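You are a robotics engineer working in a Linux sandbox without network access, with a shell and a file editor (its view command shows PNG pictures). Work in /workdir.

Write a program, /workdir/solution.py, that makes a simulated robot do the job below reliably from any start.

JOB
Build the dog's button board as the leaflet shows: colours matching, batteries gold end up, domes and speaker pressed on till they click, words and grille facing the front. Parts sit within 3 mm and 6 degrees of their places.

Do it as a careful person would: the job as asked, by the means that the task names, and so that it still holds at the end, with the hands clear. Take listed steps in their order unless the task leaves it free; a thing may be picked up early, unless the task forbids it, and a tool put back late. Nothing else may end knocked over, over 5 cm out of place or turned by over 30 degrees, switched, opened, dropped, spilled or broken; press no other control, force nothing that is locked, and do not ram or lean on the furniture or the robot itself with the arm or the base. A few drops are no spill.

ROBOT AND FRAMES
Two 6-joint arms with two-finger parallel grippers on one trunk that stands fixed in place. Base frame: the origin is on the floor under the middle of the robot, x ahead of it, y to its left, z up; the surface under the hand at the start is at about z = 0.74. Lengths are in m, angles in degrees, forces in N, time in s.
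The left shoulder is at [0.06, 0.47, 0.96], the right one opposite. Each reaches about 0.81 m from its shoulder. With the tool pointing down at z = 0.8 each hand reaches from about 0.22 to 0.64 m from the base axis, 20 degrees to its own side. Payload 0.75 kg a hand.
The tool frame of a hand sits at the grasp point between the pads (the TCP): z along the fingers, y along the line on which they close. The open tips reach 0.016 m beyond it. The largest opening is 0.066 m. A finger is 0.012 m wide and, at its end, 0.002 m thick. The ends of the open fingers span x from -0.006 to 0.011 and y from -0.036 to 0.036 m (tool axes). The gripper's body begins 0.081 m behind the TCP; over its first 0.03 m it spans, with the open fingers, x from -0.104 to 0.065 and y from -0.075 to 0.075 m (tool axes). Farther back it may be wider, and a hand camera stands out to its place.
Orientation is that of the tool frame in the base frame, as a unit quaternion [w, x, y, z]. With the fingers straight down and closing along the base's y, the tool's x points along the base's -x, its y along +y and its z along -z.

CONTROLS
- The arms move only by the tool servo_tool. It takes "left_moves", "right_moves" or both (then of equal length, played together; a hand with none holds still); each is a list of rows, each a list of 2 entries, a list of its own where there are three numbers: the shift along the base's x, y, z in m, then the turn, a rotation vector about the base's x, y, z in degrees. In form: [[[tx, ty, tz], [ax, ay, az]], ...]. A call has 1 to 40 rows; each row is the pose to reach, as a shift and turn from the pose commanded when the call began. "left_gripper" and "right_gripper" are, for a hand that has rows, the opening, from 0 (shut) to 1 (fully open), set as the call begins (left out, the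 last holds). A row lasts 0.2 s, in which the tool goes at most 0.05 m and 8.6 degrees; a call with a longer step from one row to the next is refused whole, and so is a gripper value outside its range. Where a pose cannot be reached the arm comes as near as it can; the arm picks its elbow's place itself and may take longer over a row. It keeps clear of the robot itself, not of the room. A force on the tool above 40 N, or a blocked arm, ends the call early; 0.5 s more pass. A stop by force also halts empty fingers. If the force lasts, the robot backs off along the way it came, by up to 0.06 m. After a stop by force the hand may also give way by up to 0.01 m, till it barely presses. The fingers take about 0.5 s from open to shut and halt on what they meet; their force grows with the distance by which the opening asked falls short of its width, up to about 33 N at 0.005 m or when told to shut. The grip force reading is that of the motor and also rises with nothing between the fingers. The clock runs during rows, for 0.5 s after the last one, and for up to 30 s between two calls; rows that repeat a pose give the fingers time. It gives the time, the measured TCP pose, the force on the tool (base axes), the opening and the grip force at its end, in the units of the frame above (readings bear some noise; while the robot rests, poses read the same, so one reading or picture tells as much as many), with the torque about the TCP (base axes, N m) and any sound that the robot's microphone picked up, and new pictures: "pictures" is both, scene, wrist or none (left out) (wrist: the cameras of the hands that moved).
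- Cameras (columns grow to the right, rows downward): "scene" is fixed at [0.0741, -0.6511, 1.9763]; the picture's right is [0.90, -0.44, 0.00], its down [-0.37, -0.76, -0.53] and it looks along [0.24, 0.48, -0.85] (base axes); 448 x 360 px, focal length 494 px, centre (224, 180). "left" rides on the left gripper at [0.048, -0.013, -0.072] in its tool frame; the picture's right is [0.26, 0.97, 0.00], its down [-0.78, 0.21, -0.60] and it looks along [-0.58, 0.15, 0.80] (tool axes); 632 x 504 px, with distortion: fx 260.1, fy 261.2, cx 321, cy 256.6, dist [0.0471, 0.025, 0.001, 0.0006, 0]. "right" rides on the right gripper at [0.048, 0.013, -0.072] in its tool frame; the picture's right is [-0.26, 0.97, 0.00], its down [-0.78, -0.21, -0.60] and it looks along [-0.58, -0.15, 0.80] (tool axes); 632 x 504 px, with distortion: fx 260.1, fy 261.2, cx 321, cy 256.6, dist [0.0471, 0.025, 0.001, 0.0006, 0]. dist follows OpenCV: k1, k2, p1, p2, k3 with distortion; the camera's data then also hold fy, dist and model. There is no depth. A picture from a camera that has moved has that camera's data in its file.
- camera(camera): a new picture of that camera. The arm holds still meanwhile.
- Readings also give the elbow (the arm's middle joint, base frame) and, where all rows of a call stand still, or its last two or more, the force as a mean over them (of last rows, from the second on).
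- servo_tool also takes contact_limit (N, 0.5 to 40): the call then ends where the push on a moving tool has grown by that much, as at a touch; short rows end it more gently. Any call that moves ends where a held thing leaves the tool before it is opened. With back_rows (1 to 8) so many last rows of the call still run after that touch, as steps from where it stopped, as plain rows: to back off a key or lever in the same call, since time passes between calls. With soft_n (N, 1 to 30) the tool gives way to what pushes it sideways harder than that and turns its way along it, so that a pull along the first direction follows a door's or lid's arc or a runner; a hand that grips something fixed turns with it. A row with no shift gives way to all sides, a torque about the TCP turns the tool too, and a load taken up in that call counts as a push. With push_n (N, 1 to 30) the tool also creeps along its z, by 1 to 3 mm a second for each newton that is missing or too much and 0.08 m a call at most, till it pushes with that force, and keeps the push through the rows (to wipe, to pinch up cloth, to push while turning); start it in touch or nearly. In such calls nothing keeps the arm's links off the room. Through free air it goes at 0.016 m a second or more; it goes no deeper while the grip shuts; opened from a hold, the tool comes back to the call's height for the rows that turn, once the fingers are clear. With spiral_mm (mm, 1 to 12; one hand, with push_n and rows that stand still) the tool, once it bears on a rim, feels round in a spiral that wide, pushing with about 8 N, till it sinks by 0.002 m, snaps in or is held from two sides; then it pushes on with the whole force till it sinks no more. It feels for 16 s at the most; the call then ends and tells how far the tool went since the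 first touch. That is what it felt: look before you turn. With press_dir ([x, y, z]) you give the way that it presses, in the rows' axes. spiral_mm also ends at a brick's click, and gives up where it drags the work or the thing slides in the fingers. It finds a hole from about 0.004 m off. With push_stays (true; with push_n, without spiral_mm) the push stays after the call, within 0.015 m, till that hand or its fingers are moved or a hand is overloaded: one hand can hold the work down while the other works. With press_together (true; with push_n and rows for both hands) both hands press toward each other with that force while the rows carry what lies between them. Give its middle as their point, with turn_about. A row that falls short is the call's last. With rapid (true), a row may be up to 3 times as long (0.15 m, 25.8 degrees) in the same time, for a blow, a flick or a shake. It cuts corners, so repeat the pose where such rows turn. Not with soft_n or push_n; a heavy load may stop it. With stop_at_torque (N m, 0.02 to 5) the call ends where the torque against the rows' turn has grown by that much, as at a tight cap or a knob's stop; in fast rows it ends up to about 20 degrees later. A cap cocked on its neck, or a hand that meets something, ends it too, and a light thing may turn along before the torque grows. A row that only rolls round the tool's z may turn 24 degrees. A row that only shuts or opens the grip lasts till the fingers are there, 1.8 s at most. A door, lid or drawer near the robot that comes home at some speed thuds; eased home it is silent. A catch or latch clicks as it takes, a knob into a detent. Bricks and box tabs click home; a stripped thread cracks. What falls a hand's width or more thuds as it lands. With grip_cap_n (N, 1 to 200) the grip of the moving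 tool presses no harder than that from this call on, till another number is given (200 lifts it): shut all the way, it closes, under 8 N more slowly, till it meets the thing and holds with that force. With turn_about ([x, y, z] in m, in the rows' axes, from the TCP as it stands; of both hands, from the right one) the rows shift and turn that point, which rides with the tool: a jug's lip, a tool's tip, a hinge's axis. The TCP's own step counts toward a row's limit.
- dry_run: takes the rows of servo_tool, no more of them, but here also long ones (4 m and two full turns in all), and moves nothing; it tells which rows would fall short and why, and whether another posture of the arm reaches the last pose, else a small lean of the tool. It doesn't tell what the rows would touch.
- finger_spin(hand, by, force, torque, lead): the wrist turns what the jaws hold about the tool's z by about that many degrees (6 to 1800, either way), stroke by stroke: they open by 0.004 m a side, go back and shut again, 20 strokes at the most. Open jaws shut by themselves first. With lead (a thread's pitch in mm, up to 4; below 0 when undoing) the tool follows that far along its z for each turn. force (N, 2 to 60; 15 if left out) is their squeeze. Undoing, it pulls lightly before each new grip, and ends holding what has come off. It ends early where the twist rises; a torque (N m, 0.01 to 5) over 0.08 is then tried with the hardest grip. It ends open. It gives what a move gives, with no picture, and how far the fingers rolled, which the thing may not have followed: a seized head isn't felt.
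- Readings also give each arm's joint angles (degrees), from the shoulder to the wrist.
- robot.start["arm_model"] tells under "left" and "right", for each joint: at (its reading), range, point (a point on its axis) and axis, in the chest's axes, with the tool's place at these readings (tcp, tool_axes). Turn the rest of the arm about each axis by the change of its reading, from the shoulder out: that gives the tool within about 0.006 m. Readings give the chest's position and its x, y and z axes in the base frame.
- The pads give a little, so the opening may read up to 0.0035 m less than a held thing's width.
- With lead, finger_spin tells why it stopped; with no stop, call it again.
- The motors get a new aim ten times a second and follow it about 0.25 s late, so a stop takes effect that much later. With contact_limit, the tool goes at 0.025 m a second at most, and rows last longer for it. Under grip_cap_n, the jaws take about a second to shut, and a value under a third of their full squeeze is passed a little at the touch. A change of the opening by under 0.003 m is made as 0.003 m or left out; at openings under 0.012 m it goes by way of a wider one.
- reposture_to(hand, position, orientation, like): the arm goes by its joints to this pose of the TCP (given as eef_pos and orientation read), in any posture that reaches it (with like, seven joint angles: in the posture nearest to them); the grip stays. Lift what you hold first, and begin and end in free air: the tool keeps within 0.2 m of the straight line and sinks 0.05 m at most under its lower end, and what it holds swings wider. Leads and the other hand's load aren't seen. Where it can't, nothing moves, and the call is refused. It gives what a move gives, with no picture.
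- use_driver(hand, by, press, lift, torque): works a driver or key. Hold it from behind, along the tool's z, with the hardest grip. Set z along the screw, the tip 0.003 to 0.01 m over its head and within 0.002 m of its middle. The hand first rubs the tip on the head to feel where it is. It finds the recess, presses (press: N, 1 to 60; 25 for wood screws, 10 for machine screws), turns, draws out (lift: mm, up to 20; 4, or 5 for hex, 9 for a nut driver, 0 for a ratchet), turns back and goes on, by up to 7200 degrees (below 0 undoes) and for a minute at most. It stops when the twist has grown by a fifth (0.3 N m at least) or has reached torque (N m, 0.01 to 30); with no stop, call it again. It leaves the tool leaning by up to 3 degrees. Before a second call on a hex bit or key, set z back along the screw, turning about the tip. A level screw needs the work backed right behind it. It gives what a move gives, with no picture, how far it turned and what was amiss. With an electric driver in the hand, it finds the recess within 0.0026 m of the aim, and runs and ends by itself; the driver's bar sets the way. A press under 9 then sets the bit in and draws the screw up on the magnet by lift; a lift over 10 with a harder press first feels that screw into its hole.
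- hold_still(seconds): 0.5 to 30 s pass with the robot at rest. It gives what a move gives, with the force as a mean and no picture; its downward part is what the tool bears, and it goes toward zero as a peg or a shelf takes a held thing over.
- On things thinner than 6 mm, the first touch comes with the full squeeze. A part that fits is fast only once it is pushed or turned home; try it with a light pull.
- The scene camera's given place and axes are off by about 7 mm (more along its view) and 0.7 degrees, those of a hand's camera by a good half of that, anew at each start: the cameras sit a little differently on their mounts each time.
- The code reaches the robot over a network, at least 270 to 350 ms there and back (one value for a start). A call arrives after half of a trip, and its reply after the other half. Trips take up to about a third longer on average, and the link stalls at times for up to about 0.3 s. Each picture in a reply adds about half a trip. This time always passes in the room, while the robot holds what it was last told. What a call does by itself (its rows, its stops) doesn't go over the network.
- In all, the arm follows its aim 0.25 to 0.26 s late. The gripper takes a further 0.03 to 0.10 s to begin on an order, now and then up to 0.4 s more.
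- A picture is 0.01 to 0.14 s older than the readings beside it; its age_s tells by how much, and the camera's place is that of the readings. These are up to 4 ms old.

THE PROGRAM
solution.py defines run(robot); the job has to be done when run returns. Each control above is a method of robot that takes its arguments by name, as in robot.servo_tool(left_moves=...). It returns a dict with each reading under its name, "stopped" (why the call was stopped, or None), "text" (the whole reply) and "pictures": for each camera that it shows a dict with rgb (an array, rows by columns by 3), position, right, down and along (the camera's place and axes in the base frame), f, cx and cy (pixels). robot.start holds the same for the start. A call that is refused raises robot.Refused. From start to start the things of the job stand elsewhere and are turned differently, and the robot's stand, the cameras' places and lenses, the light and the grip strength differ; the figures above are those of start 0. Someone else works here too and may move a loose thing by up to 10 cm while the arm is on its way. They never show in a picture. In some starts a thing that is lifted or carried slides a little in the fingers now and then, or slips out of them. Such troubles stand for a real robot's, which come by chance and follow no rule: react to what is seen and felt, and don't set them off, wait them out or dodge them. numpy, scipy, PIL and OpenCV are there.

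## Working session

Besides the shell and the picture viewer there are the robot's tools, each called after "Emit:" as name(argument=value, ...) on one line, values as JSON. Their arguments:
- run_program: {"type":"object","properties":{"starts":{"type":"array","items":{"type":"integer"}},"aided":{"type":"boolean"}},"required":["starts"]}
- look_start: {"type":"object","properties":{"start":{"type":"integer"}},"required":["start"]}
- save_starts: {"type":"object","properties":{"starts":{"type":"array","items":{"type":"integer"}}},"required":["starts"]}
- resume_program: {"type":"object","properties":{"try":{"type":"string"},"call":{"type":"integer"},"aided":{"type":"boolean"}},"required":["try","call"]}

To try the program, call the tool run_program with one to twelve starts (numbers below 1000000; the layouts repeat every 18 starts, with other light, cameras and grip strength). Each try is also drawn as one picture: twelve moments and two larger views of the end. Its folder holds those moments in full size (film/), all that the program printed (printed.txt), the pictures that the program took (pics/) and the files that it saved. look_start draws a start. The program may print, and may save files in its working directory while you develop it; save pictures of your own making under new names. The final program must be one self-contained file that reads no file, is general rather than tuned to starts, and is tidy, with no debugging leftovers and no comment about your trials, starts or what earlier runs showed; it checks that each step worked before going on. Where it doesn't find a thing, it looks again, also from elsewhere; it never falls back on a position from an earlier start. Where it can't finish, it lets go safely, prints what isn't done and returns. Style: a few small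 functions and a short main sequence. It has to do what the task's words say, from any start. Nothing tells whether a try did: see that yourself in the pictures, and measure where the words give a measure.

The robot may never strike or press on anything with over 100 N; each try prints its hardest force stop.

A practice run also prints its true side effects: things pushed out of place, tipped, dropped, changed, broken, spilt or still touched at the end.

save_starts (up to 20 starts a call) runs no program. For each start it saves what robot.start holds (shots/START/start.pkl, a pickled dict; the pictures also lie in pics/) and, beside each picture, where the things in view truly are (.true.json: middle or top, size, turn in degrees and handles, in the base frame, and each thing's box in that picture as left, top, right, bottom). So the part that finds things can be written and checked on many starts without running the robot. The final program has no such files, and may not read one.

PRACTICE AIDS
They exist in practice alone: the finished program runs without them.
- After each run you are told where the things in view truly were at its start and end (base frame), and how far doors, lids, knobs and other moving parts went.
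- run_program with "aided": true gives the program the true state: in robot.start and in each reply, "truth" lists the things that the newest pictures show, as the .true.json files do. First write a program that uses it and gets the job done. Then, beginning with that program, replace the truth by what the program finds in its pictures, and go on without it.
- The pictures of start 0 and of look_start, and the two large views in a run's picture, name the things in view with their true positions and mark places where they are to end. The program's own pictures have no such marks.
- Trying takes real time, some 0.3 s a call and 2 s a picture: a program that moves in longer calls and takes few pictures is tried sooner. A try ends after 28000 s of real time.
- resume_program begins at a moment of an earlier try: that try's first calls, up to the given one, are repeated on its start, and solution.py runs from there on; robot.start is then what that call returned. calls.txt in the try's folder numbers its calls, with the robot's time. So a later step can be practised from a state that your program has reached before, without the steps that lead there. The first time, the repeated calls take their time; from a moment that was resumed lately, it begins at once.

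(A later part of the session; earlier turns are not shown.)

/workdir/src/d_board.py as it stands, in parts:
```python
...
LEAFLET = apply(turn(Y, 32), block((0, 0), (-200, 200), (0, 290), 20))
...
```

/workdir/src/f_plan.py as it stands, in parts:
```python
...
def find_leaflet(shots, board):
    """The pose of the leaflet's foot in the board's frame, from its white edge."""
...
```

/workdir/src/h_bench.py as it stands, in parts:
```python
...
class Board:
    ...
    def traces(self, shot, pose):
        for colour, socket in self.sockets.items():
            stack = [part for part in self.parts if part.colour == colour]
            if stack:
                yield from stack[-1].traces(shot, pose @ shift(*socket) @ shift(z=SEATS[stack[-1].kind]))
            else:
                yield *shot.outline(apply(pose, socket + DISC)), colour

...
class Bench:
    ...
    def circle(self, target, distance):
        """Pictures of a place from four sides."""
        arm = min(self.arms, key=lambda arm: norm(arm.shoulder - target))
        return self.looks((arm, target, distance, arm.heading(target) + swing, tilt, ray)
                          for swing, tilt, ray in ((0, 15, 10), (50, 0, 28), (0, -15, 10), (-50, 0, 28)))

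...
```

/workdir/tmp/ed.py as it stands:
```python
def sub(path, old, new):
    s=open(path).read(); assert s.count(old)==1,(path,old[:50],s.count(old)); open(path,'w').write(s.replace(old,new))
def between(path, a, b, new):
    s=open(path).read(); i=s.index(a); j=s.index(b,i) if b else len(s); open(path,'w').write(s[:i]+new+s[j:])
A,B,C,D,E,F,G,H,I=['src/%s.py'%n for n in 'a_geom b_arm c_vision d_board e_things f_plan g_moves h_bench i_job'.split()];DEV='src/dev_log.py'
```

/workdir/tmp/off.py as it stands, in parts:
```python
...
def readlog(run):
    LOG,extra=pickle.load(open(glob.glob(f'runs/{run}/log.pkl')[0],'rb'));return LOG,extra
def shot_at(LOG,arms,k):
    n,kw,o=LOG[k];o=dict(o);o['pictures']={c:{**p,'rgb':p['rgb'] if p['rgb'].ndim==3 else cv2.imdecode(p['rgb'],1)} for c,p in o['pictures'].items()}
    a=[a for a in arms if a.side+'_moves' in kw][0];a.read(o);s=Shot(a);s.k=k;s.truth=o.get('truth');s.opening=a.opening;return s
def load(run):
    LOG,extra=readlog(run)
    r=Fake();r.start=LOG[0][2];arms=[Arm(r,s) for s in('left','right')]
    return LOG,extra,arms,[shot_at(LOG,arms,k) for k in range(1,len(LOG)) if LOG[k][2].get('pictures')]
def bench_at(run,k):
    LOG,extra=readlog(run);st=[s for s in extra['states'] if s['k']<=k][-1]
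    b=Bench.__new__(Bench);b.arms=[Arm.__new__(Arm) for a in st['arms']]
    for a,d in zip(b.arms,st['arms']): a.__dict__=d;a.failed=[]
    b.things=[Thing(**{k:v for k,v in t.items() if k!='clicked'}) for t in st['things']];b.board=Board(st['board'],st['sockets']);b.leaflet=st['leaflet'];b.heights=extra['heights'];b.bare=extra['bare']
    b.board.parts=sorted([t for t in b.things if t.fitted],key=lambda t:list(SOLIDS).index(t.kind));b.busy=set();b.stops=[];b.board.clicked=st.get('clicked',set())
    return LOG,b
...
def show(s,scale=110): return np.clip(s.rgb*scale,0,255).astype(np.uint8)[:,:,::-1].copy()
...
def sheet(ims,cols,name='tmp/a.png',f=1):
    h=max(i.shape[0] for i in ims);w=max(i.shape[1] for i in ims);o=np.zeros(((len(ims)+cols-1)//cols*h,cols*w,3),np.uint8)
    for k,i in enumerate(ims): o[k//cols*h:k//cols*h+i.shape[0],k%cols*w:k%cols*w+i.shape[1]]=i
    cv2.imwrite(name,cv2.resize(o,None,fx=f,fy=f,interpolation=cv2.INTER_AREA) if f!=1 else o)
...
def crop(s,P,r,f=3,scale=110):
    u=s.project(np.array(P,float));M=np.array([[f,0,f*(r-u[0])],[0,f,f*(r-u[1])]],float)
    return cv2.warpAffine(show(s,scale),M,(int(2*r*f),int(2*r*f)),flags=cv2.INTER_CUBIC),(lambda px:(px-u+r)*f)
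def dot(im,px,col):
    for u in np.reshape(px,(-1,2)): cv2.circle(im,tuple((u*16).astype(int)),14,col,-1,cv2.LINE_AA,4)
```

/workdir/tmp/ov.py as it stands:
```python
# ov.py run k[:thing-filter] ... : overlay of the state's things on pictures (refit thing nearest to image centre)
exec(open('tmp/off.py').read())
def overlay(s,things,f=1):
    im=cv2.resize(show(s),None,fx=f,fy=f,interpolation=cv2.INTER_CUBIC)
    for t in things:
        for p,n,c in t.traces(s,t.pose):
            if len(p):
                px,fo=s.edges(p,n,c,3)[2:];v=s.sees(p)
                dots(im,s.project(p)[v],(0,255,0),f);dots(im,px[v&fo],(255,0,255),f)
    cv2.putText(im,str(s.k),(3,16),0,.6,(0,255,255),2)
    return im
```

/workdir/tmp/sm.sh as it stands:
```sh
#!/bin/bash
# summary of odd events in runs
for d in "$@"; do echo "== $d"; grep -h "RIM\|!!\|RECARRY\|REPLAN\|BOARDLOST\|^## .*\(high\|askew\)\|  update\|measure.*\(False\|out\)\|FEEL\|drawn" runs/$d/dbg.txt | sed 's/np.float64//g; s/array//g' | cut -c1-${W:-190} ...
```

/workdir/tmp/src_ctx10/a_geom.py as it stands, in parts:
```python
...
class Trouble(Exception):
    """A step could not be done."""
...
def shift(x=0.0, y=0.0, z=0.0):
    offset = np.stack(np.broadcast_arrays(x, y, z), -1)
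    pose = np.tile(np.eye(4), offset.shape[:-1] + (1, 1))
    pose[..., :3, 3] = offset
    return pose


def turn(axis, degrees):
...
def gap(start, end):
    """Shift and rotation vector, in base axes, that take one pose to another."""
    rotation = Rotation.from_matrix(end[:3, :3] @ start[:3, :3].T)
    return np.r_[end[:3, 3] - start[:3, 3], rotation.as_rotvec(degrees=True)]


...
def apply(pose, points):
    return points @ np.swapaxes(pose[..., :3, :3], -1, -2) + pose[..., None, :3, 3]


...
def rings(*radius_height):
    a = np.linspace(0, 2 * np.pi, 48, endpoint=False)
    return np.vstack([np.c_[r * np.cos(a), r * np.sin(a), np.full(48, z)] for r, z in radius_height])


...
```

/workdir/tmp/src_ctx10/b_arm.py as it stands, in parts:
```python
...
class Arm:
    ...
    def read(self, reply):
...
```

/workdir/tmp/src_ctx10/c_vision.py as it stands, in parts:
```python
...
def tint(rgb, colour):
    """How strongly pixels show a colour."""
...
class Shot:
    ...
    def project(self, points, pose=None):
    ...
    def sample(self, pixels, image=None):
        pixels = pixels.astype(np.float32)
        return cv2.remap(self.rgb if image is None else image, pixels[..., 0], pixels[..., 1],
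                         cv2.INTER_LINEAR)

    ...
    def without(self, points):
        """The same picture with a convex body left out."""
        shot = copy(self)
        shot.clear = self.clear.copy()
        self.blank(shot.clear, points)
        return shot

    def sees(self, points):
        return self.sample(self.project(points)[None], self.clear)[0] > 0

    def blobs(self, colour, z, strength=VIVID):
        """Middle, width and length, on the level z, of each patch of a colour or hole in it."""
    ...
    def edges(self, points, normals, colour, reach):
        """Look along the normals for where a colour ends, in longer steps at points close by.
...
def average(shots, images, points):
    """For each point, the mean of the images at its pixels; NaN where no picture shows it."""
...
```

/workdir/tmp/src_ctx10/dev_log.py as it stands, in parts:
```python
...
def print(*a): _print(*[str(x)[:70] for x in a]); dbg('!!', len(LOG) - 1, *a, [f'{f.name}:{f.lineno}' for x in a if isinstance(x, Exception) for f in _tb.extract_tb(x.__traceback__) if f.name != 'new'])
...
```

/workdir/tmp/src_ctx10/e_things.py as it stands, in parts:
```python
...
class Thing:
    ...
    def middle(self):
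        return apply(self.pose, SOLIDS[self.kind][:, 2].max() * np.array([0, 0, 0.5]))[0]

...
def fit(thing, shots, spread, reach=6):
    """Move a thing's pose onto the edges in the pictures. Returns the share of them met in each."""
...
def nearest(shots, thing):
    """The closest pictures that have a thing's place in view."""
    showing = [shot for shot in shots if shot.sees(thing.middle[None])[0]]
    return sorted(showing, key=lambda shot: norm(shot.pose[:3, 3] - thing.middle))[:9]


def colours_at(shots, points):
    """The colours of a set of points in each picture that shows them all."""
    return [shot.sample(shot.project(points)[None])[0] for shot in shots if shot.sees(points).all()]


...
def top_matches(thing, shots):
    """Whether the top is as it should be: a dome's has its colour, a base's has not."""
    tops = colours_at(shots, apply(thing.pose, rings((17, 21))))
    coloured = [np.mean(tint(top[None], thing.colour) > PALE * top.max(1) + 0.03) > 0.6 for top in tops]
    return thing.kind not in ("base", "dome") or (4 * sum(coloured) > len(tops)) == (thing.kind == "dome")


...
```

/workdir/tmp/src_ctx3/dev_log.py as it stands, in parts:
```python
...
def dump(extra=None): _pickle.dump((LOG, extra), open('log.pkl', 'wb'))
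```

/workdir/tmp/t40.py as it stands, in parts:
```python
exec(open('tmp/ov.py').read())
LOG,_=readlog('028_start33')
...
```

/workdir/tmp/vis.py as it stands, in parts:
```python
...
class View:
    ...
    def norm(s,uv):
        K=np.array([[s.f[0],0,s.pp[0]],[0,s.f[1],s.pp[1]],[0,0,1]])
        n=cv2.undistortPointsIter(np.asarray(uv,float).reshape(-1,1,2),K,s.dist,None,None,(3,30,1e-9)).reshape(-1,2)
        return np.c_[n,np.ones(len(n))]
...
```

```bash
cd /workdir; W=260 tmp/sm.sh 034_start{40,47,56,69,70,61} | head -80; cat tmp/d.sh
```

```text
== 034_start40
  update 74 34 [6, 6, 6, 1] [] cpu 76
    RIM 242 red base (0,) [-0.5  0.3  3.6] [-0.2 -0.6  0.8]
    measure 306 orange base True [-1.  -0.2 -1.6 -0.2  4.1 -0. ] out true [501.  95. 761.] [35.0] board [561.  98. 749.] [-87.0]
## drawn 569 [555.2 103.7 739.8] [-5.  4.  0.  0.  0.  1.]
## 940 white speaker high left (623,149) az-85 t39 J3 44 -> (620,150) az-86 t37 J3 54 FINAL 4.8 lean 9.0 cpu 107
    measure 963 white speaker False [-0. -0.  0.  0.  0. -0.] None 
== 034_start47
  update 76 34 [6, 6, 6, 1] [] cpu 73
!! 396 the gold battery is not where it was ['fit_all:1662', 'advance:1603', 'transfer:1531', 'pick:1387']
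  update 407 4 [6, 6, 6, 1] [] cpu 90
## drawn 523 [460.8  -4.5 739.8] [0. 0. 0. 0. 0. 0.]
    measure 739 green dome True [-0.3 -0.3  0.2 -4.6  1.2 -1.5] out true [404.  72. 778.] [-89.0] board [466.  -5. 749.] [-89.0]
## 789 white speaker high right (536,-41) az90 t30 J3 47 -> (532,-42) az90 t27 J3 56 FINAL 3.8 lean 9.0 cpu 99
    measure 813 white speaker False [0. 0. 0. 0. 0. 0.] None 
== 034_start56
  update 74 34 [6, 6, 5, 1] [('white speaker', ([ 337.5, -108.9,  754. ]), (0.0))] cpu 76
  update 96 44 [6, 6, 5, 1] [('white speaker', ([ 337.7, -109.3,  754. ]), (0.0))] cpu 104
!! 288 the green base slipped out ['fit_all:1662', 'advance:1603', 'transfer:1541', 'check_hold:1378']
  update 299 4 [6, 6, 5, 1] [('white speaker', ([ 339. , -106.1,  754. ]), (0.0)), ('green base', ([439.6, 169.4, 768. ]), (0.98))] cpu 116
## drawn 568 [492.7  85.2 739.7] [0. 0. 0. 0. 0. 0.]
  update 577 4 [6, 6, 5, 1] [('white speaker', ([ 339. , -106.1,  754. ]), (0.0))] cpu 128
  update 626 24 [6, 6, 5, 1] [('white speaker', ([ 337.7, -109.5,  754. ]), (0.0))] cpu 145
  update 648 10 [6, 6, 5, 1] [('white speaker', ([ 337.7, -109.4,  754. ]), (0.0))] cpu 150
  update 688 4 [6, 6, 5, 1] [('white speaker', ([ 337.7, -109.4,  754. ]), (0.0))] cpu 155
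  update 737 24 [6, 6, 5, 1] [('white speaker', ([ 337.7, -109.4,  754. ]), (0.0))] cpu 175
  update 759 10 [6, 6, 5, 1] [('white speaker', ([ 337.8, -109.4,  754. ]), (0.0))] cpu 180
  update 804 4 [6, 6, 5, 1] [('white speaker', ([ 337.8, -109.4,  754. ]), (0.0))] cpu 185
  update 853 24 [6, 6, 5, 1] [('white speaker', ([ 337.7, -109.4,  754. ]), (0.0))] cpu 203
  update 875 10 [6, 6, 5, 1] [('white speaker', ([ 337.8, -109.2,  754. ]), (0.0))] cpu 208
  update 915 4 [6, 6, 5, 1] [('white speaker', ([ 337.8, -109.2,  754. ]), (0.0))] cpu 213
  update 964 24 [6, 6, 5, 1] [('white speaker', ([ 337.2, -109.8,  754. ]), (0.0))] cpu 230
  update 986 10 [6, 6, 5, 1] [('white speaker', ([ 337.8, -109.4,  754. ]), (0.0))] cpu 236
  update 1029 4 [6, 6, 5, 1] [('white speaker', ([ 337.8, -109.4,  754. ]), (0.0))] cpu 240
  update 1078 24 [6, 6, 5, 1] [('white speaker', ([ 337.6, -109.5,  754. ]), (0.0))] cpu 256
  update 1100 10 [6, 6, 5, 1] [('white speaker', ([ 337.6, -109.2,  754. ]), (0.0))] cpu 262
  update 1145 4 [6, 6, 5, 1] [('white speaker', ([ 337.6, -109.2,  754. ]), (0.0))] cpu 266
  update 1194 24 [6, 6, 5, 1] [('white speaker', ([ 337.7, -109.6,  754. ]), (0.0))] cpu 282
  update 1216 10 [6, 6, 5, 1] [('white speaker', ([ 337.7, -109.3,  754. ]), (0.0))] cpu 288
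  update 1263 4 [6, 6, 5, 1] [('white speaker', ([ 337.7, -109.3,  754. ]), (0.0))] cpu 292
  update 1312 24 [6, 6, 5, 1] [('white speaker', ([ 337.7, -109.6,  754. ]), (0.0))] cpu 309
  update 1334 10 [6, 6, 5, 1] [('white speaker', ([ 337.9, -109.3,  754. ]), (0.0))] cpu 315
  update 1374 4 [6, 6, 5, 1] [('white speaker', ([ 337.9, -109.3,  754. ]), (0.0))] cpu 319
  update 1423 24 [6, 6, 5, 1] [('white speaker', ([ 337.6, -109.6,  754. ]), (0.0))] cpu 337
  update 1445 10 [6, 6, 5, 1] [('white speaker', ([ 337.8, -109.5,  754. ]), (0.0))] cpu 343
  update 1489 4 [6, 6, 5, 1] [('white speaker', ([ 337.8, -109.5,  754. ]), (0.0))] cpu 346
  update 1538 24 [6, 6, 5, 1] [('white speaker', ([ 337.8, -109.6,  754. ]), (0.0))] cpu 362
  update 1560 10 [6, 6, 5, 1] [('white speaker', ([ 337.9, -109.6,  754. ]), (0.0))] cpu 369
  update 1569 4 [6, 6, 5, 1] [('white speaker', ([ 337.9, -109.6,  754. ]), (0.0))] cpu 371
  update 1618 24 [6, 6, 5, 1] [('white speaker', ([ 337.8, -109.6,  754. ]), (0.0))] cpu 389
  update 1640 10 [6, 6, 5, 1] [('white speaker', ([ 337.6, -109.2,  754. ]), (0.0))] cpu 395
  update 1649 4 [6, 6, 5, 1] [('white speaker', ([ 337.6, -109.2,  754. ]), (0.0))] cpu 398
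  update 1698 24 [6, 6, 5, 1] [('white speaker', ([ 337.6, -109.6,  754. ]), (0.0))] cpu 414
  update 1720 10 [6, 6, 5, 1] [('white speaker', ([ 337.8, -109.2,  754. ]), (0.0))] cpu 419
!! 1720 Stopped, as not every dome could be fitted. Not fitted: {'base': 0, 'battery': 0, 'dome': 1, 'speaker': 1} []
== 034_start69
  update 74 34 [6, 6, 6, 1] [] cpu 75
## drawn 519 [465.2 103.6 739.9] [0. 0. 0. 0. 0. 0.]
!! 659 the yellow dome is not where it was ['fit_all:1662', 'advance:1603', 'transfer:1531', 'pick:1387']
  update 670 4 [6, 6, 6, 1] [] cpu 97
    REPLAN 842 True 1.3260094
## 865 white speaker high left (545,128) az-92 t9 J3 46 -> (541,128) az-93 t7 J3 58 FINAL 3.3 lean 9.0 cpu 101
    measure 888 white speaker False [0. 0. 0. 0. 0. 0.] None 
== 034_start70
  update 74 34 [6, 6, 6, 1] [] cpu 77
## drawn 536 [516.3  53.1 739.7] [-4.3  4.5  0.   0.   0.   0.8]
    RIM 854 white speaker (0,) [-0.1 -3.1  2.7] [-0.5  0.8  0.9]
## 877 white speaker high left (589,96) az90 t-40 J3 41 -> (586,96) az89 t-37 J3 53 FINAL 5.7 lean 9.0 cpu 103
    measure 901 white speaker False [0. 0. 0. 0. 0. 0.] None 
== 034_start61
  update 74 34 [6, 6, 6, 1] [('gold battery', ([391.7, 151. , 747.7]), (0.0))] cpu 77
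    measure 537 gold battery False [-0.  0.  0.  0.  0. -0.] None true [537.  62. 768.] [27.0] board [520. 140. 749.] [-90.0]
## drawn 546 [518.5 136.8 739.6] [0. 0. 0. 0. 0. 0.]
## 879 white speaker high left (593,170) az-89 t19 J3 45 -> (589,171) az-90 t17 J3 58 FINAL 3.7 lean 9.0 cpu 107
    measure 903 white speaker False [0. 0. 0. 0. 0. 0.] None 
#!/bin/bash
# d.sh run from to : the debug lines between two calls
awk -v a=$2 -v b=$3 '{for(i=1;i<=3;i++) if($i ~ /^[0-9]+$/){k=$i;break}} k>=a && k<=b' runs/$1/dbg.txt | sed 's/descend \([0-9]*\) \(\w*\) J3 \([0-9.]*\).*\(\[[^]]*\]\) rot/descend \1 \2 J3 \3 \4 rot/; s/np.float64//g; s/array//g; s/  */ /g' | cut -c1-${W:-170}
```

```bash
cd /workdir; cat > tmp/t24.py <<'E'
exec(open('tmp/ov.py').read())
LOG,b=bench_at('034_start56',700)
ks=[k for k in range(1,97) if LOG[k][2].get('pictures')]
shots=[shot_at(LOG,b.arms,k) for k in ks]
shots=[s.without(apply(b.leaflet,LEAFLET)) for s in shots]
t=Thing('dome','purple',shift(598-7,-97+3,740))
near=nearest(shots,t);print([s.k for s in near]);print(fit(t,near,t.freedom),t.pose[:3,3],top_matches(t,near))
ims=[]
for s in near:
    im,f=crop(s,t.middle,70,2.4)
    for p,n,c in t.traces(s,t.pose):
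        px,fo=s.edges(p,n,c,3)[2:];v=s.sees(p);dot(im,f(s.project(p)[v]),(0,255,0));dot(im,f(px[v&fo]),(255,0,255))
    ims.append(im)
    top=s.sample(s.project(apply(t.pose,rings((17,21))))[None]);print(s.k,np.median(cv2.cvtColor(top,cv2.COLOR_RGB2HSV)[0],0).round(2).tolist(),[(m.round(),round(a),round(c)) for m,a,c in s.blobs('purple',751) if norm(m[:2]-t.middle[:2])<40])
sheet(ims,3)
print([(str(x),x.middle) for x in b.things])
E
python3 tmp/t24.py
```

```text
[96, 54, 72, 48, 21, 46, 17, 62, 19]
[0.9 1.  0.9 1.  0.9 1.  0.8 0.9 1. ] [592.3 -93.4 740. ] False
96 [264.8399963378906, 0.550000011920929, 1.6799999475479126] [(array([ 590., -101.,  751.]), 5, 9), (array([605., -76., 751.]), 2, 4), (array([ 590., -101.,  751.]), 15, 16), (array([596., -88., 751.]), 13, 16), (array([599., -74., 751.]), 3, 5), (array([602., -75., 751.]), 15, 16), (array([587., -93., 751.]), 45, 61)]
54 [266.6199951171875, 0.550000011920929, 1.6100000143051147] [(array([ 592., -104.,  751.]), 5, 8), (array([ 592., -104.,  751.]), 15, 17), (array([585., -92., 751.]), 46, 56)]
72 [265.32000732421875, 0.5600000023841858, 1.6399999856948853] [(array([ 591., -104.,  751.]), 5, 8), (array([585., -92., 751.]), 44, 56)]
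48 [265.54998779296875, 0.5299999713897705, 1.8700000047683716] [(array([581., -97., 751.]), 49, 61)]
21 [257.6700134277344, 0.10000000149011612, 2.869999885559082] [(array([ 593., -113.,  751.]), 3, 7), (array([ 595., -102.,  751.]), 3, 8), (array([ 601., -105.,  751.]), 3, 8), (array([582., -91., 751.]), 44, 58)]
46 [266.70001220703125, 0.41999998688697815, 1.9299999475479126] [(array([582., -99., 751.]), 44, 75)]
17 [235.97999572753906, 0.1899999976158142, 2.640000104904175] [(array([578., -82., 751.]), 40, 59)]
62 [265.3699951171875, 0.5400000214576721, 1.659999966621399] [(array([581., -92., 751.]), 44, 56)]
19 [266.25, 0.12999999523162842, 2.4200000762939453] [(array([580., -81., 751.]), 42, 62)]
[('yellow dome', array([ 615.7, -196. ,  751. ])), ('yellow base', array([509.9,  85.2, 761.2])), ('purple base', array([431.2,   7.8, 761.2])), ('green dome', array([ 529.1, -191.7,  751. ])), ('red base', array([510.5, 163.2, 761.2])), ('blue dome', array([422.2, -95.1, 751. ])), ('orange dome', array([503. , -89.8, 751. ])), ('red dome', array([ 431.1, -181. ,  751. ])), ('gold battery', array([431.9,  85.8, 768.2])), ('gold battery', array([432.5, 163.8, 768.2])), ('orange base', array([431.9,  85.8, 761.2])), ('gold battery', array([509.2,   7.2, 768.2])), ('gold battery', array([510.5, 163.2, 768.2])), ('blue base', array([509.2,   7.2, 761.2])), ('gold battery', array([509.9,  85.2, 768.2])), ('gold battery', array([431.2,   7.8, 768.2])), ('white speaker', array([ 337.7, -109.4,  754. ])), ('green base', array([432.5, 163.8, 761.2]))]
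```

View /workdir/tmp/a.png

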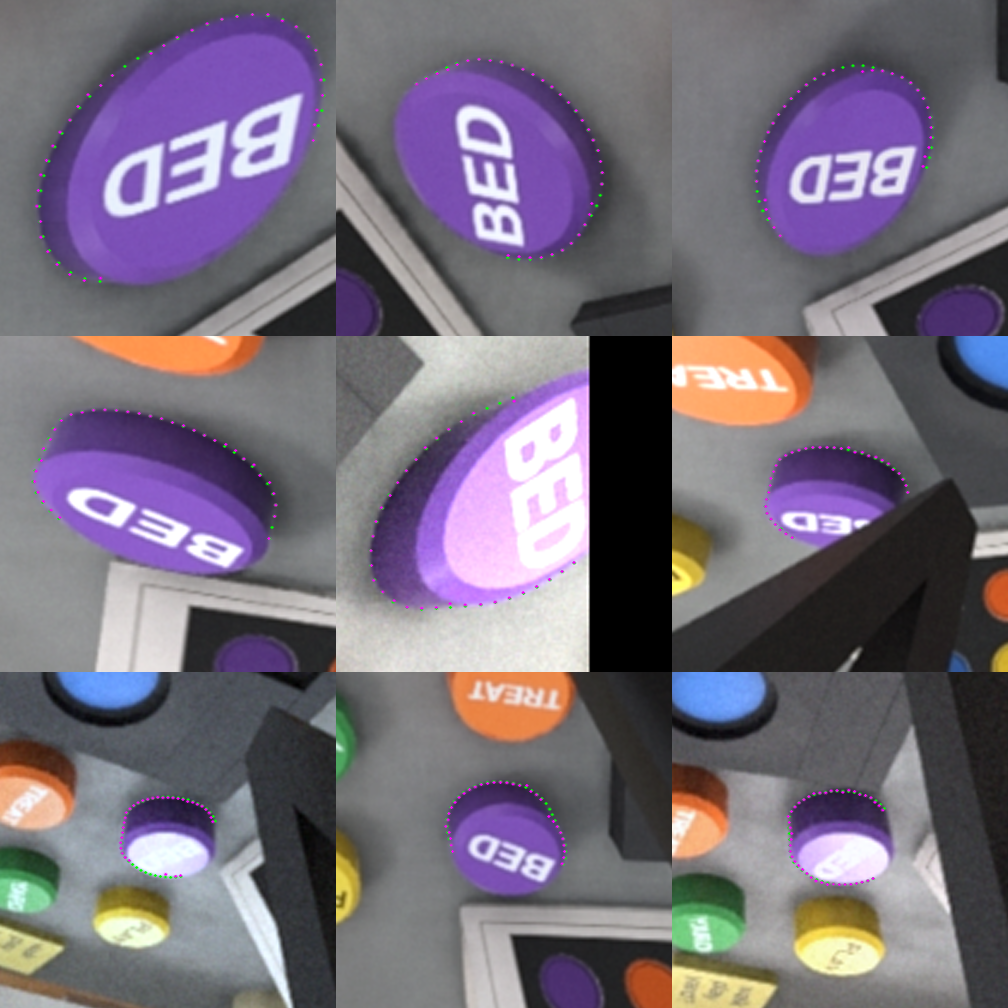

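```bash
cd /workdir; cat > tmp/t24.py <<'E'
exec(open('tmp/ov.py').read())
LOG,b=bench_at('034_start56',700)
print(gap(b.board.pose,b.leaflet))
ims=[]
for k in (96,54,62,48,7,19):
    s=shot_at(LOG,b.arms,k).without(apply(b.leaflet,LEAFLET))
    im=show(s);im[s.clear==0]=im[s.clear==0]*[.6,.6,1]+[0,0,0];ims.append(im)
sheet(ims,3,f=.7)
E
python3 tmp/t24.py
```

```text
[139.1  -7.3   0.    0.    0.   -4.9]
```

View /workdir/tmp/a.png

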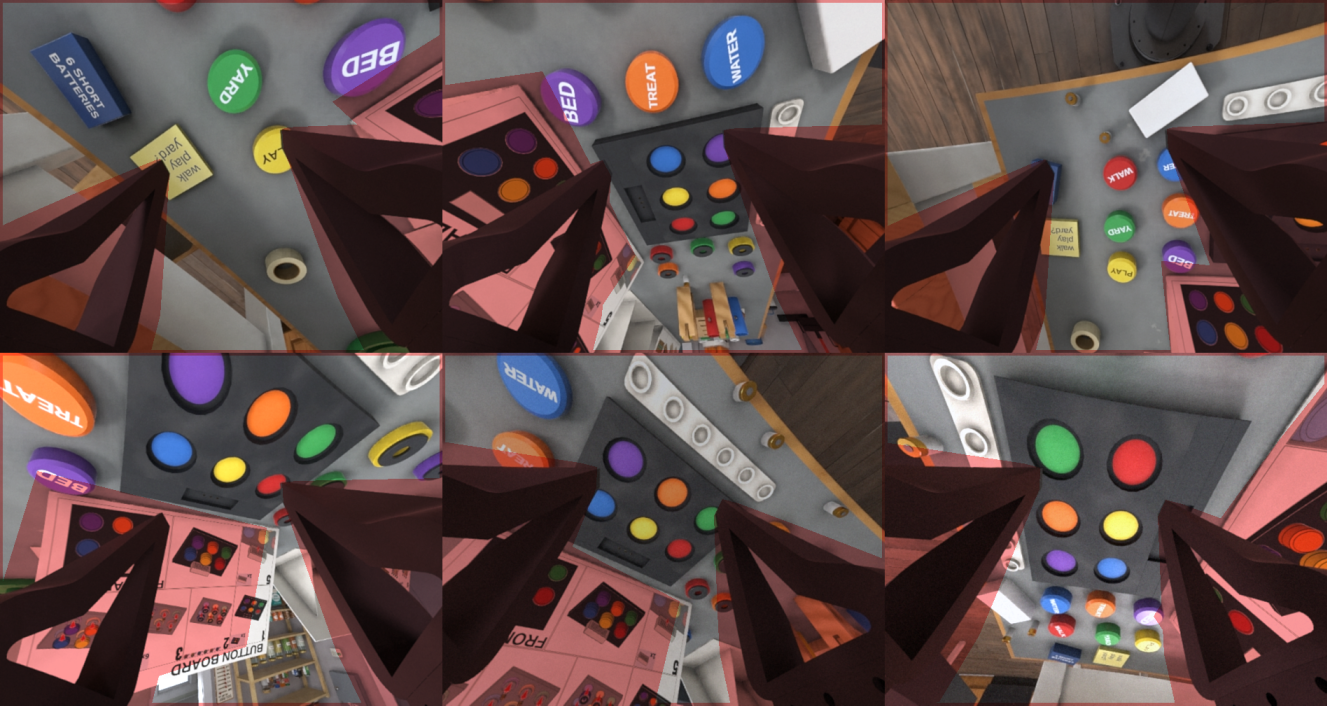

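```bash
cd /workdir; python3 - <<'E'
import glob,json,numpy as np
for d in sorted(glob.glob('shots/*'),key=lambda s:int(s.split('/')[1])):
    T={}
    for f in glob.glob(d+'/**/*.true.json',recursive=True):
        j=json.load(open(f)); j=j if isinstance(j,list) else j.get('things',j)
        for t in j: T[t['name']]=t
    L=[t for n,t in T.items() if 'leaf' in n];B=T.get('button board')
    print(d,[(np.round((np.array(t['centre'])-B['centre'])*1000),{k:v for k,v in t.items() if 'turn' in k or 'yaw' in k or 'size' in k}) for t in L] if B else L, B and [v for k,v in B.items() if 'turn' in k or 'yaw' in k])
E
cat > tmp/t25.py <<'E'
exec(open('tmp/ov.py').read())
ims=[]
for run in sys.argv[1:]:
    LOG,extra=readlog(run);k0=extra['states'][0]['k'];LOG,b=bench_at(run,k0)
    ks=[k for k in range(6,min(k0,76)+1) if LOG[k][2].get('pictures')]
    shots=[shot_at(LOG,b.arms,k) for k in ks];board=b.board.pose
    xs, ys = np.arange(104, 220), np.arange(-300, 301, 4)
    points = apply(board, np.array(list(product(xs, ys, [0]))))
    light = average(shots, [tint(shot.rgb, "white") for shot in shots], points).reshape(len(xs), -1)
    pickle.dump(light,open(f'tmp/L_{run}.pkl','wb'))
    print(run,gap(board,b.leaflet),gap(np.eye(4),find_leaflet(shots,board)),gap(np.eye(4),board)[5])
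    im=cv2.resize(np.uint8(np.clip(np.nan_to_num(light)*120,0,255)),None,fx=4,fy=1,interpolation=0);im=cv2.cvtColor(im,cv2.COLOR_GRAY2BGR)
    L=apply(find_leaflet(shots,board),np.array([[0,-200,0],[0,200,0]]));[cv2.circle(im,(int(p[1]+302),int(p[0]-104)),3,(0,0,255),-1) for p in L]
    cv2.putText(im,run,(3,110),0,.4,(0,255,255),1);ims.append(im)
sheet(ims,2)
E
python3 tmp/t25.py 034_start{56,40,47,69,70,61} 033_start{25,34,58,63} 029_start{20,33,43,52} 028_start{18,19}
```

```text
shots/0 [] [-90.0]
shots/1 [] [-90.0]
shots/2 [] [-91.0]
shots/3 [] [-89.0]
shots/4 [] [-90.0]
shots/5 [] [-90.0]
shots/6 [] [-90.0]
shots/7 [] [-90.0]
shots/8 [] [-89.0]
shots/9 [] [-90.0]
shots/10 [] [-91.0]
shots/11 [] [-89.0]
shots/12 [] [-90.0]
shots/13 [] [-90.0]
shots/14 [] [-89.0]
shots/15 [] [-93.0]
shots/16 [] [-92.0]
shots/17 [] [-90.0]
034_start56 [137.4  -7.3   0.    0.    0.   -4.9] [137.   -2.    0.    0.    0.   -4.6] -0.5373071703997581
034_start40 [130.9   7.6   0.    0.    0.   -0. ] [130.5   4.    0.    0.    0.    0.3] 0.7274479642054098
034_start47 [133.   -2.4   0.    0.    0.   -0.6] [133.   -4.    0.    0.    0.   -0.6] 0.7047214701775608
034_start69 [132.2  -8.9   0.    0.    0.    2. ] [132.5  -4.    0.    0.    0.    2. ] -2.9763748785094637
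034_start70 [129.3  -3.5   0.    0.    0.    1.4] [130.    2.    0.    0.    0.    1.7] -1.54009642505133
034_start61 [130.5   1.6   0.    0.    0.    0.3] [130.5   4.    0.    0.    0.    0.3] -0.18639667193813836
033_start25 [131.    1.6   0.    0.    0.   -0. ] [131.   2.   0.   0.   0.   0.] -0.17436419194611533
033_start34 [129.9  -3.5   0.    0.    0.    1.2] [130.    0.    0.    0.    0.    1.7] -1.5547759467583422
033_start58 [131.    5.8   0.    0.    0.    0. ] [131.   4.   0.   0.   0.   0.] 0.7666144882235082
033_start63 [131.    2.5   0.    0.    0.   -0. ] [131.   2.   0.   0.   0.   0.] 0.2461318701313742
029_start20 [147.1  12.6   0.    0.    0.    1.2] [147.   14.    0.    0.    0.    1.1] -0.5177400735152001
029_start33 [118.  -82.1   0.    0.    0.    9.1] [131.5  -4.    0.    0.    0.    2.6] -2.9106214691510512
029_start43 [131.    3.6   0.    0.    0.   -0. ] [130.5   4.    0.    0.    0.    0.3] -0.17348541287985086
029_start52 [129.9  -1.5   0.    0.    0.    1.2] [129.5   0.    0.    0.    0.    1.4] -1.4944428941138643
028_start18 [130.   -1.8   0.    0.    0.   -0. ] [130.   0.   0.   0.   0.   0.] 0.045333069713351014
028_start19 [150.    8.4   0.    0.    0.   -0. ] [149.5   8.    0.    0.    0.   -0.3] 0.15742793524626425
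```

View /workdir/tmp/a.png

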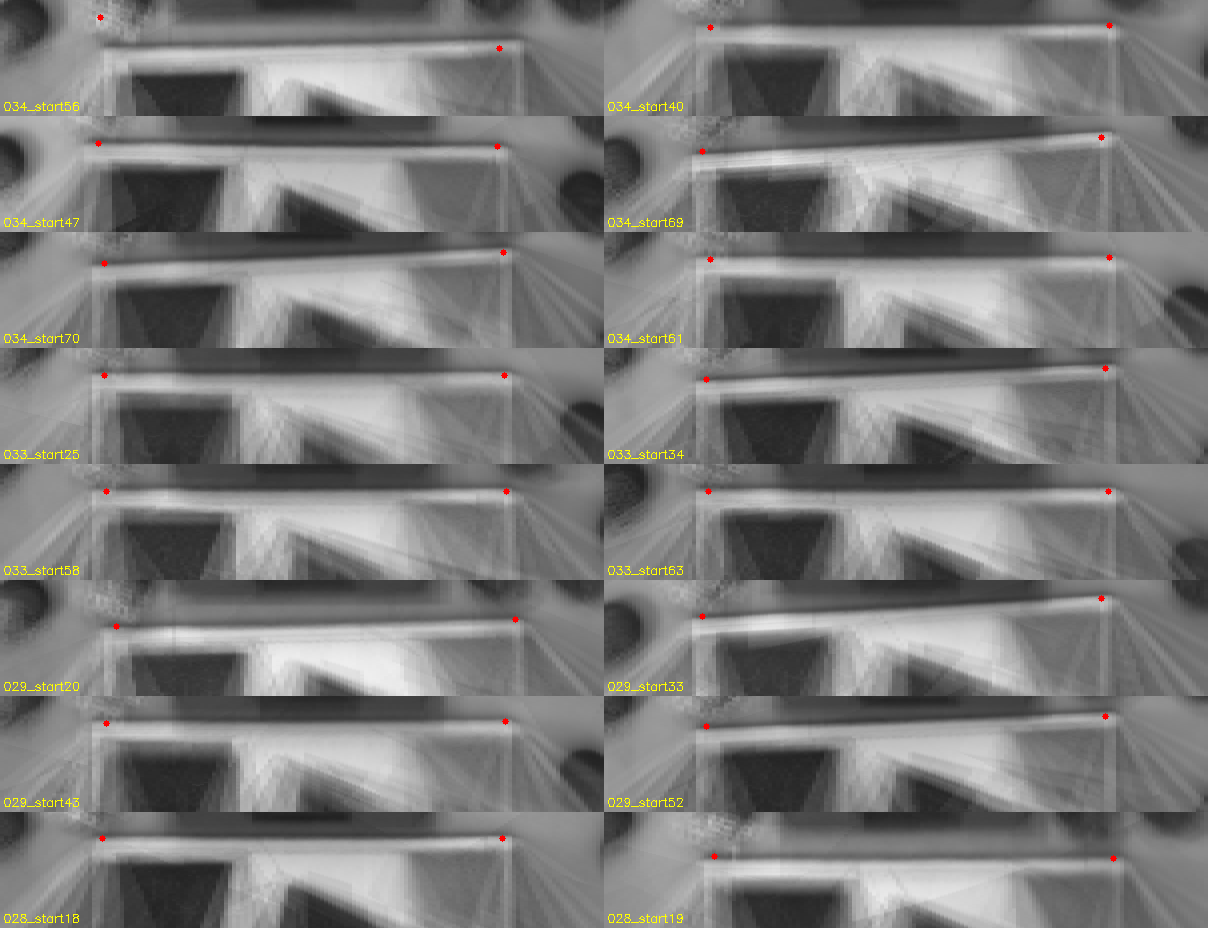

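```bash
cd /workdir; python3 - <<'E'
exec(open('tmp/ed.py').read())
between(F,"    edge = light[4:] > 1.15","def tray_cells",'''    rise = np.clip((np.nan_to_num(light[4:] / light[:-4]) - 1) / 0.4, 0, 1)
    lines = list(product(range(len(rise)), np.arange(-8, 8, 0.25)))
    rows = np.clip([np.round(row - np.radians(yaw) * ys) for row, yaw in lines], 0, len(rise) - 1)
    cover = cv2.blur(rise[np.int32(rows), range(len(ys))], (103, 1), borderType=cv2.BORDER_CONSTANT)
    line, middle = np.unravel_index(cover.argmax(), cover.shape)
    if cover.max() < 0.4:
        raise Trouble("the leaflet was not found")
    return shift(xs[lines[line][0]]) @ turn(Z, lines[line][1]) @ shift(y=ys[middle])


''')
between(E,"def colours_at","def lying_battery",'''def colours_at(shots, points):
    """The colours of a set of points in each picture that shows most of them."""
    views = [(shot, points[shot.sees(points)]) for shot in shots]
    return [shot.sample(shot.project(seen)[None])[0] for shot, seen in views if 2 * len(seen) > len(points)]


''')
E
sed -n '/^def lying_battery/,/^def resting/p' src/e_things.py
cat > tmp/t26.py <<'E'
exec(open('tmp/ov.py').read())
ims=[]
_b=cv2.blur
def bl(*a,**k):
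    r=_b(*a,**k);print(r.max().round(2),end=' ');return r
cv2.blur=bl
for f in sorted(glob.glob('tmp/L_*.pkl')):
    light=pickle.load(open(f,'rb'));average=lambda *a:light
    P=find_leaflet([],np.eye(4));print(f,gap(np.eye(4),P))
    im=cv2.resize(np.uint8(np.clip(np.nan_to_num(light)*120,0,255)),None,fx=4,fy=1,interpolation=0);im=cv2.cvtColor(im,cv2.COLOR_GRAY2BGR)
    L=apply(P,np.array([[0,-200,0],[0,200,0]]));[cv2.circle(im,(int(p[1]+302),int(p[0]-104)),3,(0,0,255),-1) for p in L];ims.append(im)
sheet(ims,2)
E
python3 tmp/t26.py
```

```text
def lying_battery(shots, cap):
    """Guesses at a battery that lies with its gold end here, the brightest body first."""
    guesses = [shift(*cap) @ turn(Z, yaw) @ LYING @ shift(z=-22) for yaw in range(0, 360, 20)]
    body = block((7, 7), (-3, 3), (3, 15), 3)
    whiteness = [np.sum([np.percentile(seen.min(1), 20) for seen in colours_at(shots, apply(pose, body))])
                 for pose in guesses]
    return [Thing("battery", "gold", guesses[k]) for k in np.argsort(whiteness)[:-4:-1]]


def resting(kind, way, x, y, yaw=0.0):
1.0 tmp/L_028_start18.pkl [127.   0.   0.   0.   0.   0.]
0.99 tmp/L_028_start19.pkl [149.    4.    0.    0.    0.    0.2]
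1.0 tmp/L_029_start20.pkl [145.8   8.    0.    0.    0.    1.2]
1.0 tmp/L_029_start33.pkl [129.4  -8.    0.    0.    0.    3. ]
1.0 tmp/L_029_start43.pkl [127.   0.   0.   0.   0.   0.]
1.0 tmp/L_029_start52.pkl [127.2  -4.    0.    0.    0.    2.2]
1.0 tmp/L_033_start25.pkl [127.   -4.    0.    0.    0.    0.2]
1.0 tmp/L_033_start34.pkl [127.2  -4.    0.    0.    0.    2.2]
1.0 tmp/L_033_start58.pkl [127.    0.    0.    0.    0.    0.2]
1.0 tmp/L_033_start63.pkl [127.   -4.    0.    0.    0.    0.2]
0.98 tmp/L_034_start40.pkl [127.    4.    0.    0.    0.    0.2]
1.0 tmp/L_034_start47.pkl [131.   -4.    0.    0.    0.   -0.5]
0.99 tmp/L_034_start56.pkl [146.9   8.    0.    0.    0.    1. ]
1.0 tmp/L_034_start61.pkl [127.   0.   0.   0.   0.   0.]
1.0 tmp/L_034_start69.pkl [129.4  -8.    0.    0.    0.    3. ]
1.0 tmp/L_034_start70.pkl [126.    0.    0.    0.    0.    2.2]
```

View /workdir/tmp/a.png

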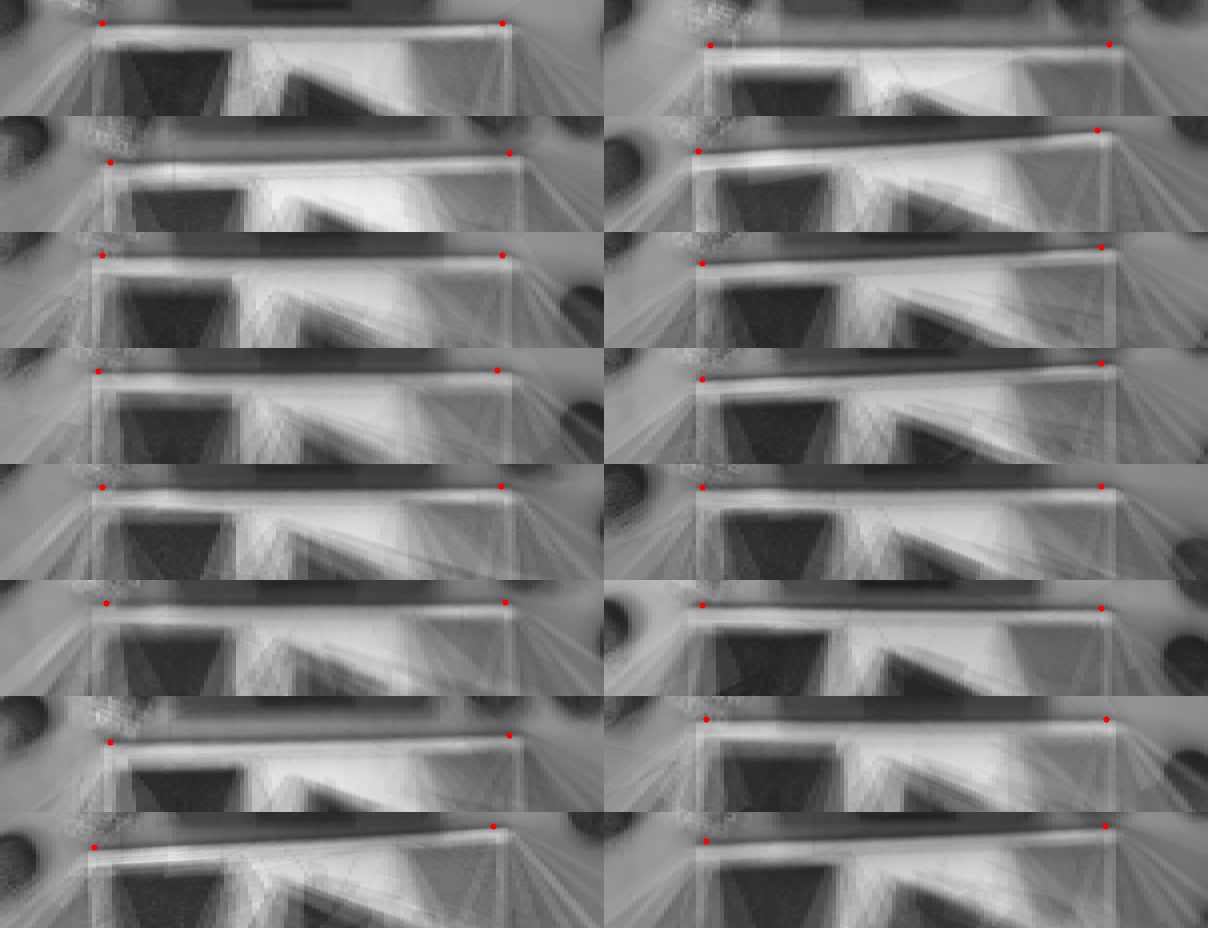

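```bash
cd /workdir; python3 - <<'E'
exec(open('tmp/ed.py').read())
sub(F,"rise = np.clip((np.nan_to_num(light[4:] / light[:-4]) - 1) / 0.4, 0, 1)","rise = np.maximum(np.nan_to_num(1 - light[:-4] / light[4:]), 0)")
sub(F,"(103, 1)","(105, 1)")
sub(F,"cover.max() < 0.4:","cover.max() < 0.15:")
sub(F,"shift(xs[lines[line][0]])","shift(xs[2 + lines[line][0]])")
E
python3 tmp/t26.py; for s in 40 47 69 70 61; do echo $s; grep -A40 "^## .*speaker out.*FINAL" runs/034_start$s/dbg.txt | grep -v "fit .*board" | sed 's/descend \([0-9]*\) \(\w*\) J3 \([0-9.]*\).*\(\[[^]]*\]\) rot/descend \1 \2 J3 \3 \4 rot/; s/np.float64//g; s/array//g; s/  */ /g' | cut -c1-150 | grep -A12 "high left\|high right"; done
```

```text
0.42 tmp/L_028_start18.pkl [129.   0.   0.   0.   0.   0.]
0.31 tmp/L_028_start19.pkl [151.   8.   0.   0.   0.   0.]
0.33 tmp/L_029_start20.pkl [147.7  12.    0.    0.    0.    1.2]
0.43 tmp/L_029_start33.pkl [131.2  -4.    0.    0.    0.    3.2]
0.38 tmp/L_029_start43.pkl [129.   0.   0.   0.   0.   0.]
0.43 tmp/L_029_start52.pkl [129.    0.    0.    0.    0.    2.2]
0.39 tmp/L_033_start25.pkl [129.   0.   0.   0.   0.   0.]
0.45 tmp/L_033_start34.pkl [129.    0.    0.    0.    0.    2.2]
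0.42 tmp/L_033_start58.pkl [129.   0.   0.   0.   0.   0.]
0.4 tmp/L_033_start63.pkl [129.   0.   0.   0.   0.   0.]
0.37 tmp/L_034_start40.pkl [129.   4.   0.   0.   0.   0.]
0.43 tmp/L_034_start47.pkl [133.   -4.    0.    0.    0.   -0.5]
0.32 tmp/L_034_start56.pkl [148.7  12.    0.    0.    0.    1.2]
0.38 tmp/L_034_start61.pkl [129.   0.   0.   0.   0.   0.]
0.43 tmp/L_034_start69.pkl [131.2  -4.    0.    0.    0.    3. ]
0.42 tmp/L_034_start70.pkl [129.    0.    0.    0.    0.    2.2]
40
## 940 white speaker high left (623,149) az-85 t39 J3 44 -> (620,150) az-86 t37 J3 54 FINAL 4.8 lean 9.0 cpu 107
 descend 950 False J3 55.0 [ 1.5 -1.5 2. ] rot [-0.6 -0.5 -0.2] Fz 6.7 open 0.0
 heard 952 snap
 push 952 [8, 14, 20, 25, 30, 34] went [-3. -1.1 -1. ] [-0.1 0.3 0.1] Fz [12.7, 15.6, 5.6] F [12.1 -0.8 15.6] 
 fit 958 white speaker [89.] [ 1.2 0.1 -0.7 0.4 1.4 0.6]
 measure 958 white speaker True [ 1.2 0.1 -0.7 0.4 1.4 0.6] None 
 => fitted True None
 review 958 speaker
 fit 963 white speaker [] [0. 0. 0. 0. 0. 0.]
 measure 963 white speaker False [-0. -0. 0. 0. 0. -0.] None 
 fit 972 white speaker [83. 94.] [-1.4 0.2 1.3 2.1 -0.2 1.2]
 measure 972 white speaker True [-1.4 0.2 1.3 2.1 -0.2 1.2] None 
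 review 972 dome
47
## 789 white speaker high right (536,-41) az90 t30 J3 47 -> (532,-42) az90 t27 J3 56 FINAL 3.8 lean 9.0 cpu 99
 descend 799 False J3 49.0 [ 1. -0.4 3.2] rot [ 0.6 -0.5 0.1] Fz 7.7 open 0.0
 heard 801 snap
 push 801 [8, 14, 20, 25, 30, 34] went [-2. -0.3 -1.2] [0.1 0. 0. ] Fz [14.1, 16.6, 9.1] F [ 6.8 0.7 16.6] 
 fit 807 white speaker [100.] [ 0.8 0.3 -1.3 -0.5 0.3 -0.7]
 measure 807 white speaker True [ 0.8 0.3 -1.3 -0.5 0.3 -0.7] None 
 => fitted True None
 review 807 speaker
 fit 813 white speaker [] [0. 0. 0. 0. 0. 0.]
 measure 813 white speaker False [0. 0. 0. 0. 0. 0.] None 
 fit 821 white speaker [100.] [ 0.2 1. -0.5 -0.7 -0. 0.2]
 measure 821 white speaker True [ 0.2 1. -0.5 -0.7 -0. 0.2] None 
 review 821 dome
69
## 865 white speaker high left (545,128) az-92 t9 J3 46 -> (541,128) az-93 t7 J3 58 FINAL 3.3 lean 9.0 cpu 101
 descend 875 False J3 56.0 [1.9 0.5 2.8] rot [-0.4 -0.7 0.1] Fz 12.0 open 0.0
 heard 877 snap
 push 877 [8, 14, 20, 25, 30, 34] went [-1.2 0.1 -1.2] [0. 0.1 0.2] Fz [13.6, 18.0, 7.8] F [17.7 -0.9 18. ] 
 fit 883 white speaker [89.] [ 1. 0.4 -1. -0.7 -0. -0.3]
 measure 883 white speaker True [ 1. 0.4 -1. -0.7 -0. -0.3] None 
 => fitted True None
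 review 883 speaker
 fit 888 white speaker [] [0. 0. 0. 0. 0. 0.]
 measure 888 white speaker False [0. 0. 0. 0. 0. 0.] None 
 fit 897 white speaker [ 92. 97. 100.] [ 0.3 0.5 -0.5 0.3 -0.6 0.4]
70
## 877 white speaker high left (589,96) az90 t-40 J3 41 -> (586,96) az89 t-37 J3 53 FINAL 5.7 lean 9.0 cpu 103
 descend 887 False J3 52.0 [ 1.1 -0.3 2.6] rot [-0.7 -0.5 0.1] Fz 7.2 open 0.0
 heard 890 snap
 push 890 [8, 14, 20, 25, 30, 34] went [-2.7 -0.4 -0.9] [ 0.1 0.3 -0.1] Fz [13.5, 18.1, 22.1, 4.1] F [21.8 -0.2 22.1] 
 fit 896 white speaker [94.] [ 0.8 0. -1.4 0.3 1.2 0.3]
 measure 896 white speaker True [ 0.8 0. -1.4 0.3 1.2 0.3] None 
 => fitted True None
 review 896 speaker
 fit 901 white speaker [] [0. 0. 0. 0. 0. 0.]
 measure 901 white speaker False [0. 0. 0. 0. 0. 0.] None 
 fit 910 white speaker [100.] [ 0.3 -0.4 -0.8 0.8 0.3 0.6]
 measure 910 white speaker True [ 0.3 -0.4 -0.8 0.8 0.3 0.6] None 
 review 910 dome
61
## 879 white speaker high left (593,170) az-89 t19 J3 45 -> (589,171) az-90 t17 J3 58 FINAL 3.7 lean 9.0 cpu 107
 descend 889 False J3 48.0 [1.1 0.3 1.5] rot [-0.3 -0.8 -0.1] Fz 15.6 open 0.0
 heard 892 snap
 push 892 [8, 14, 20, 25, 30, 34] went [-1.5 -0. -0.7] [-0.2 -0.2 -0.1] Fz [15.6, 18.1, 23.2, 6.7] F [21. -0.1 23.2] 
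 fit 898 white speaker [94.] [ 0.8 -0.5 -2. -0.8 1.6 -0.5]
 measure 898 white speaker True [ 0.8 -0.5 -2. -0.8 1.6 -0.5] None 
 => fitted True None
 review 898 speaker
 fit 903 white speaker [] [0. 0. 0. 0. 0. 0.]
 measure 903 white speaker False [0. 0. 0. 0. 0. 0.] None 
 fit 912 white speaker [ 86. 100.] [ 0. 0.4 -0.1 1.2 -0.4 0.6]
 measure 912 white speaker True [ 0. 0.4 -0.1 1.2 -0.4 0.6] None 
 review 912 dome
```

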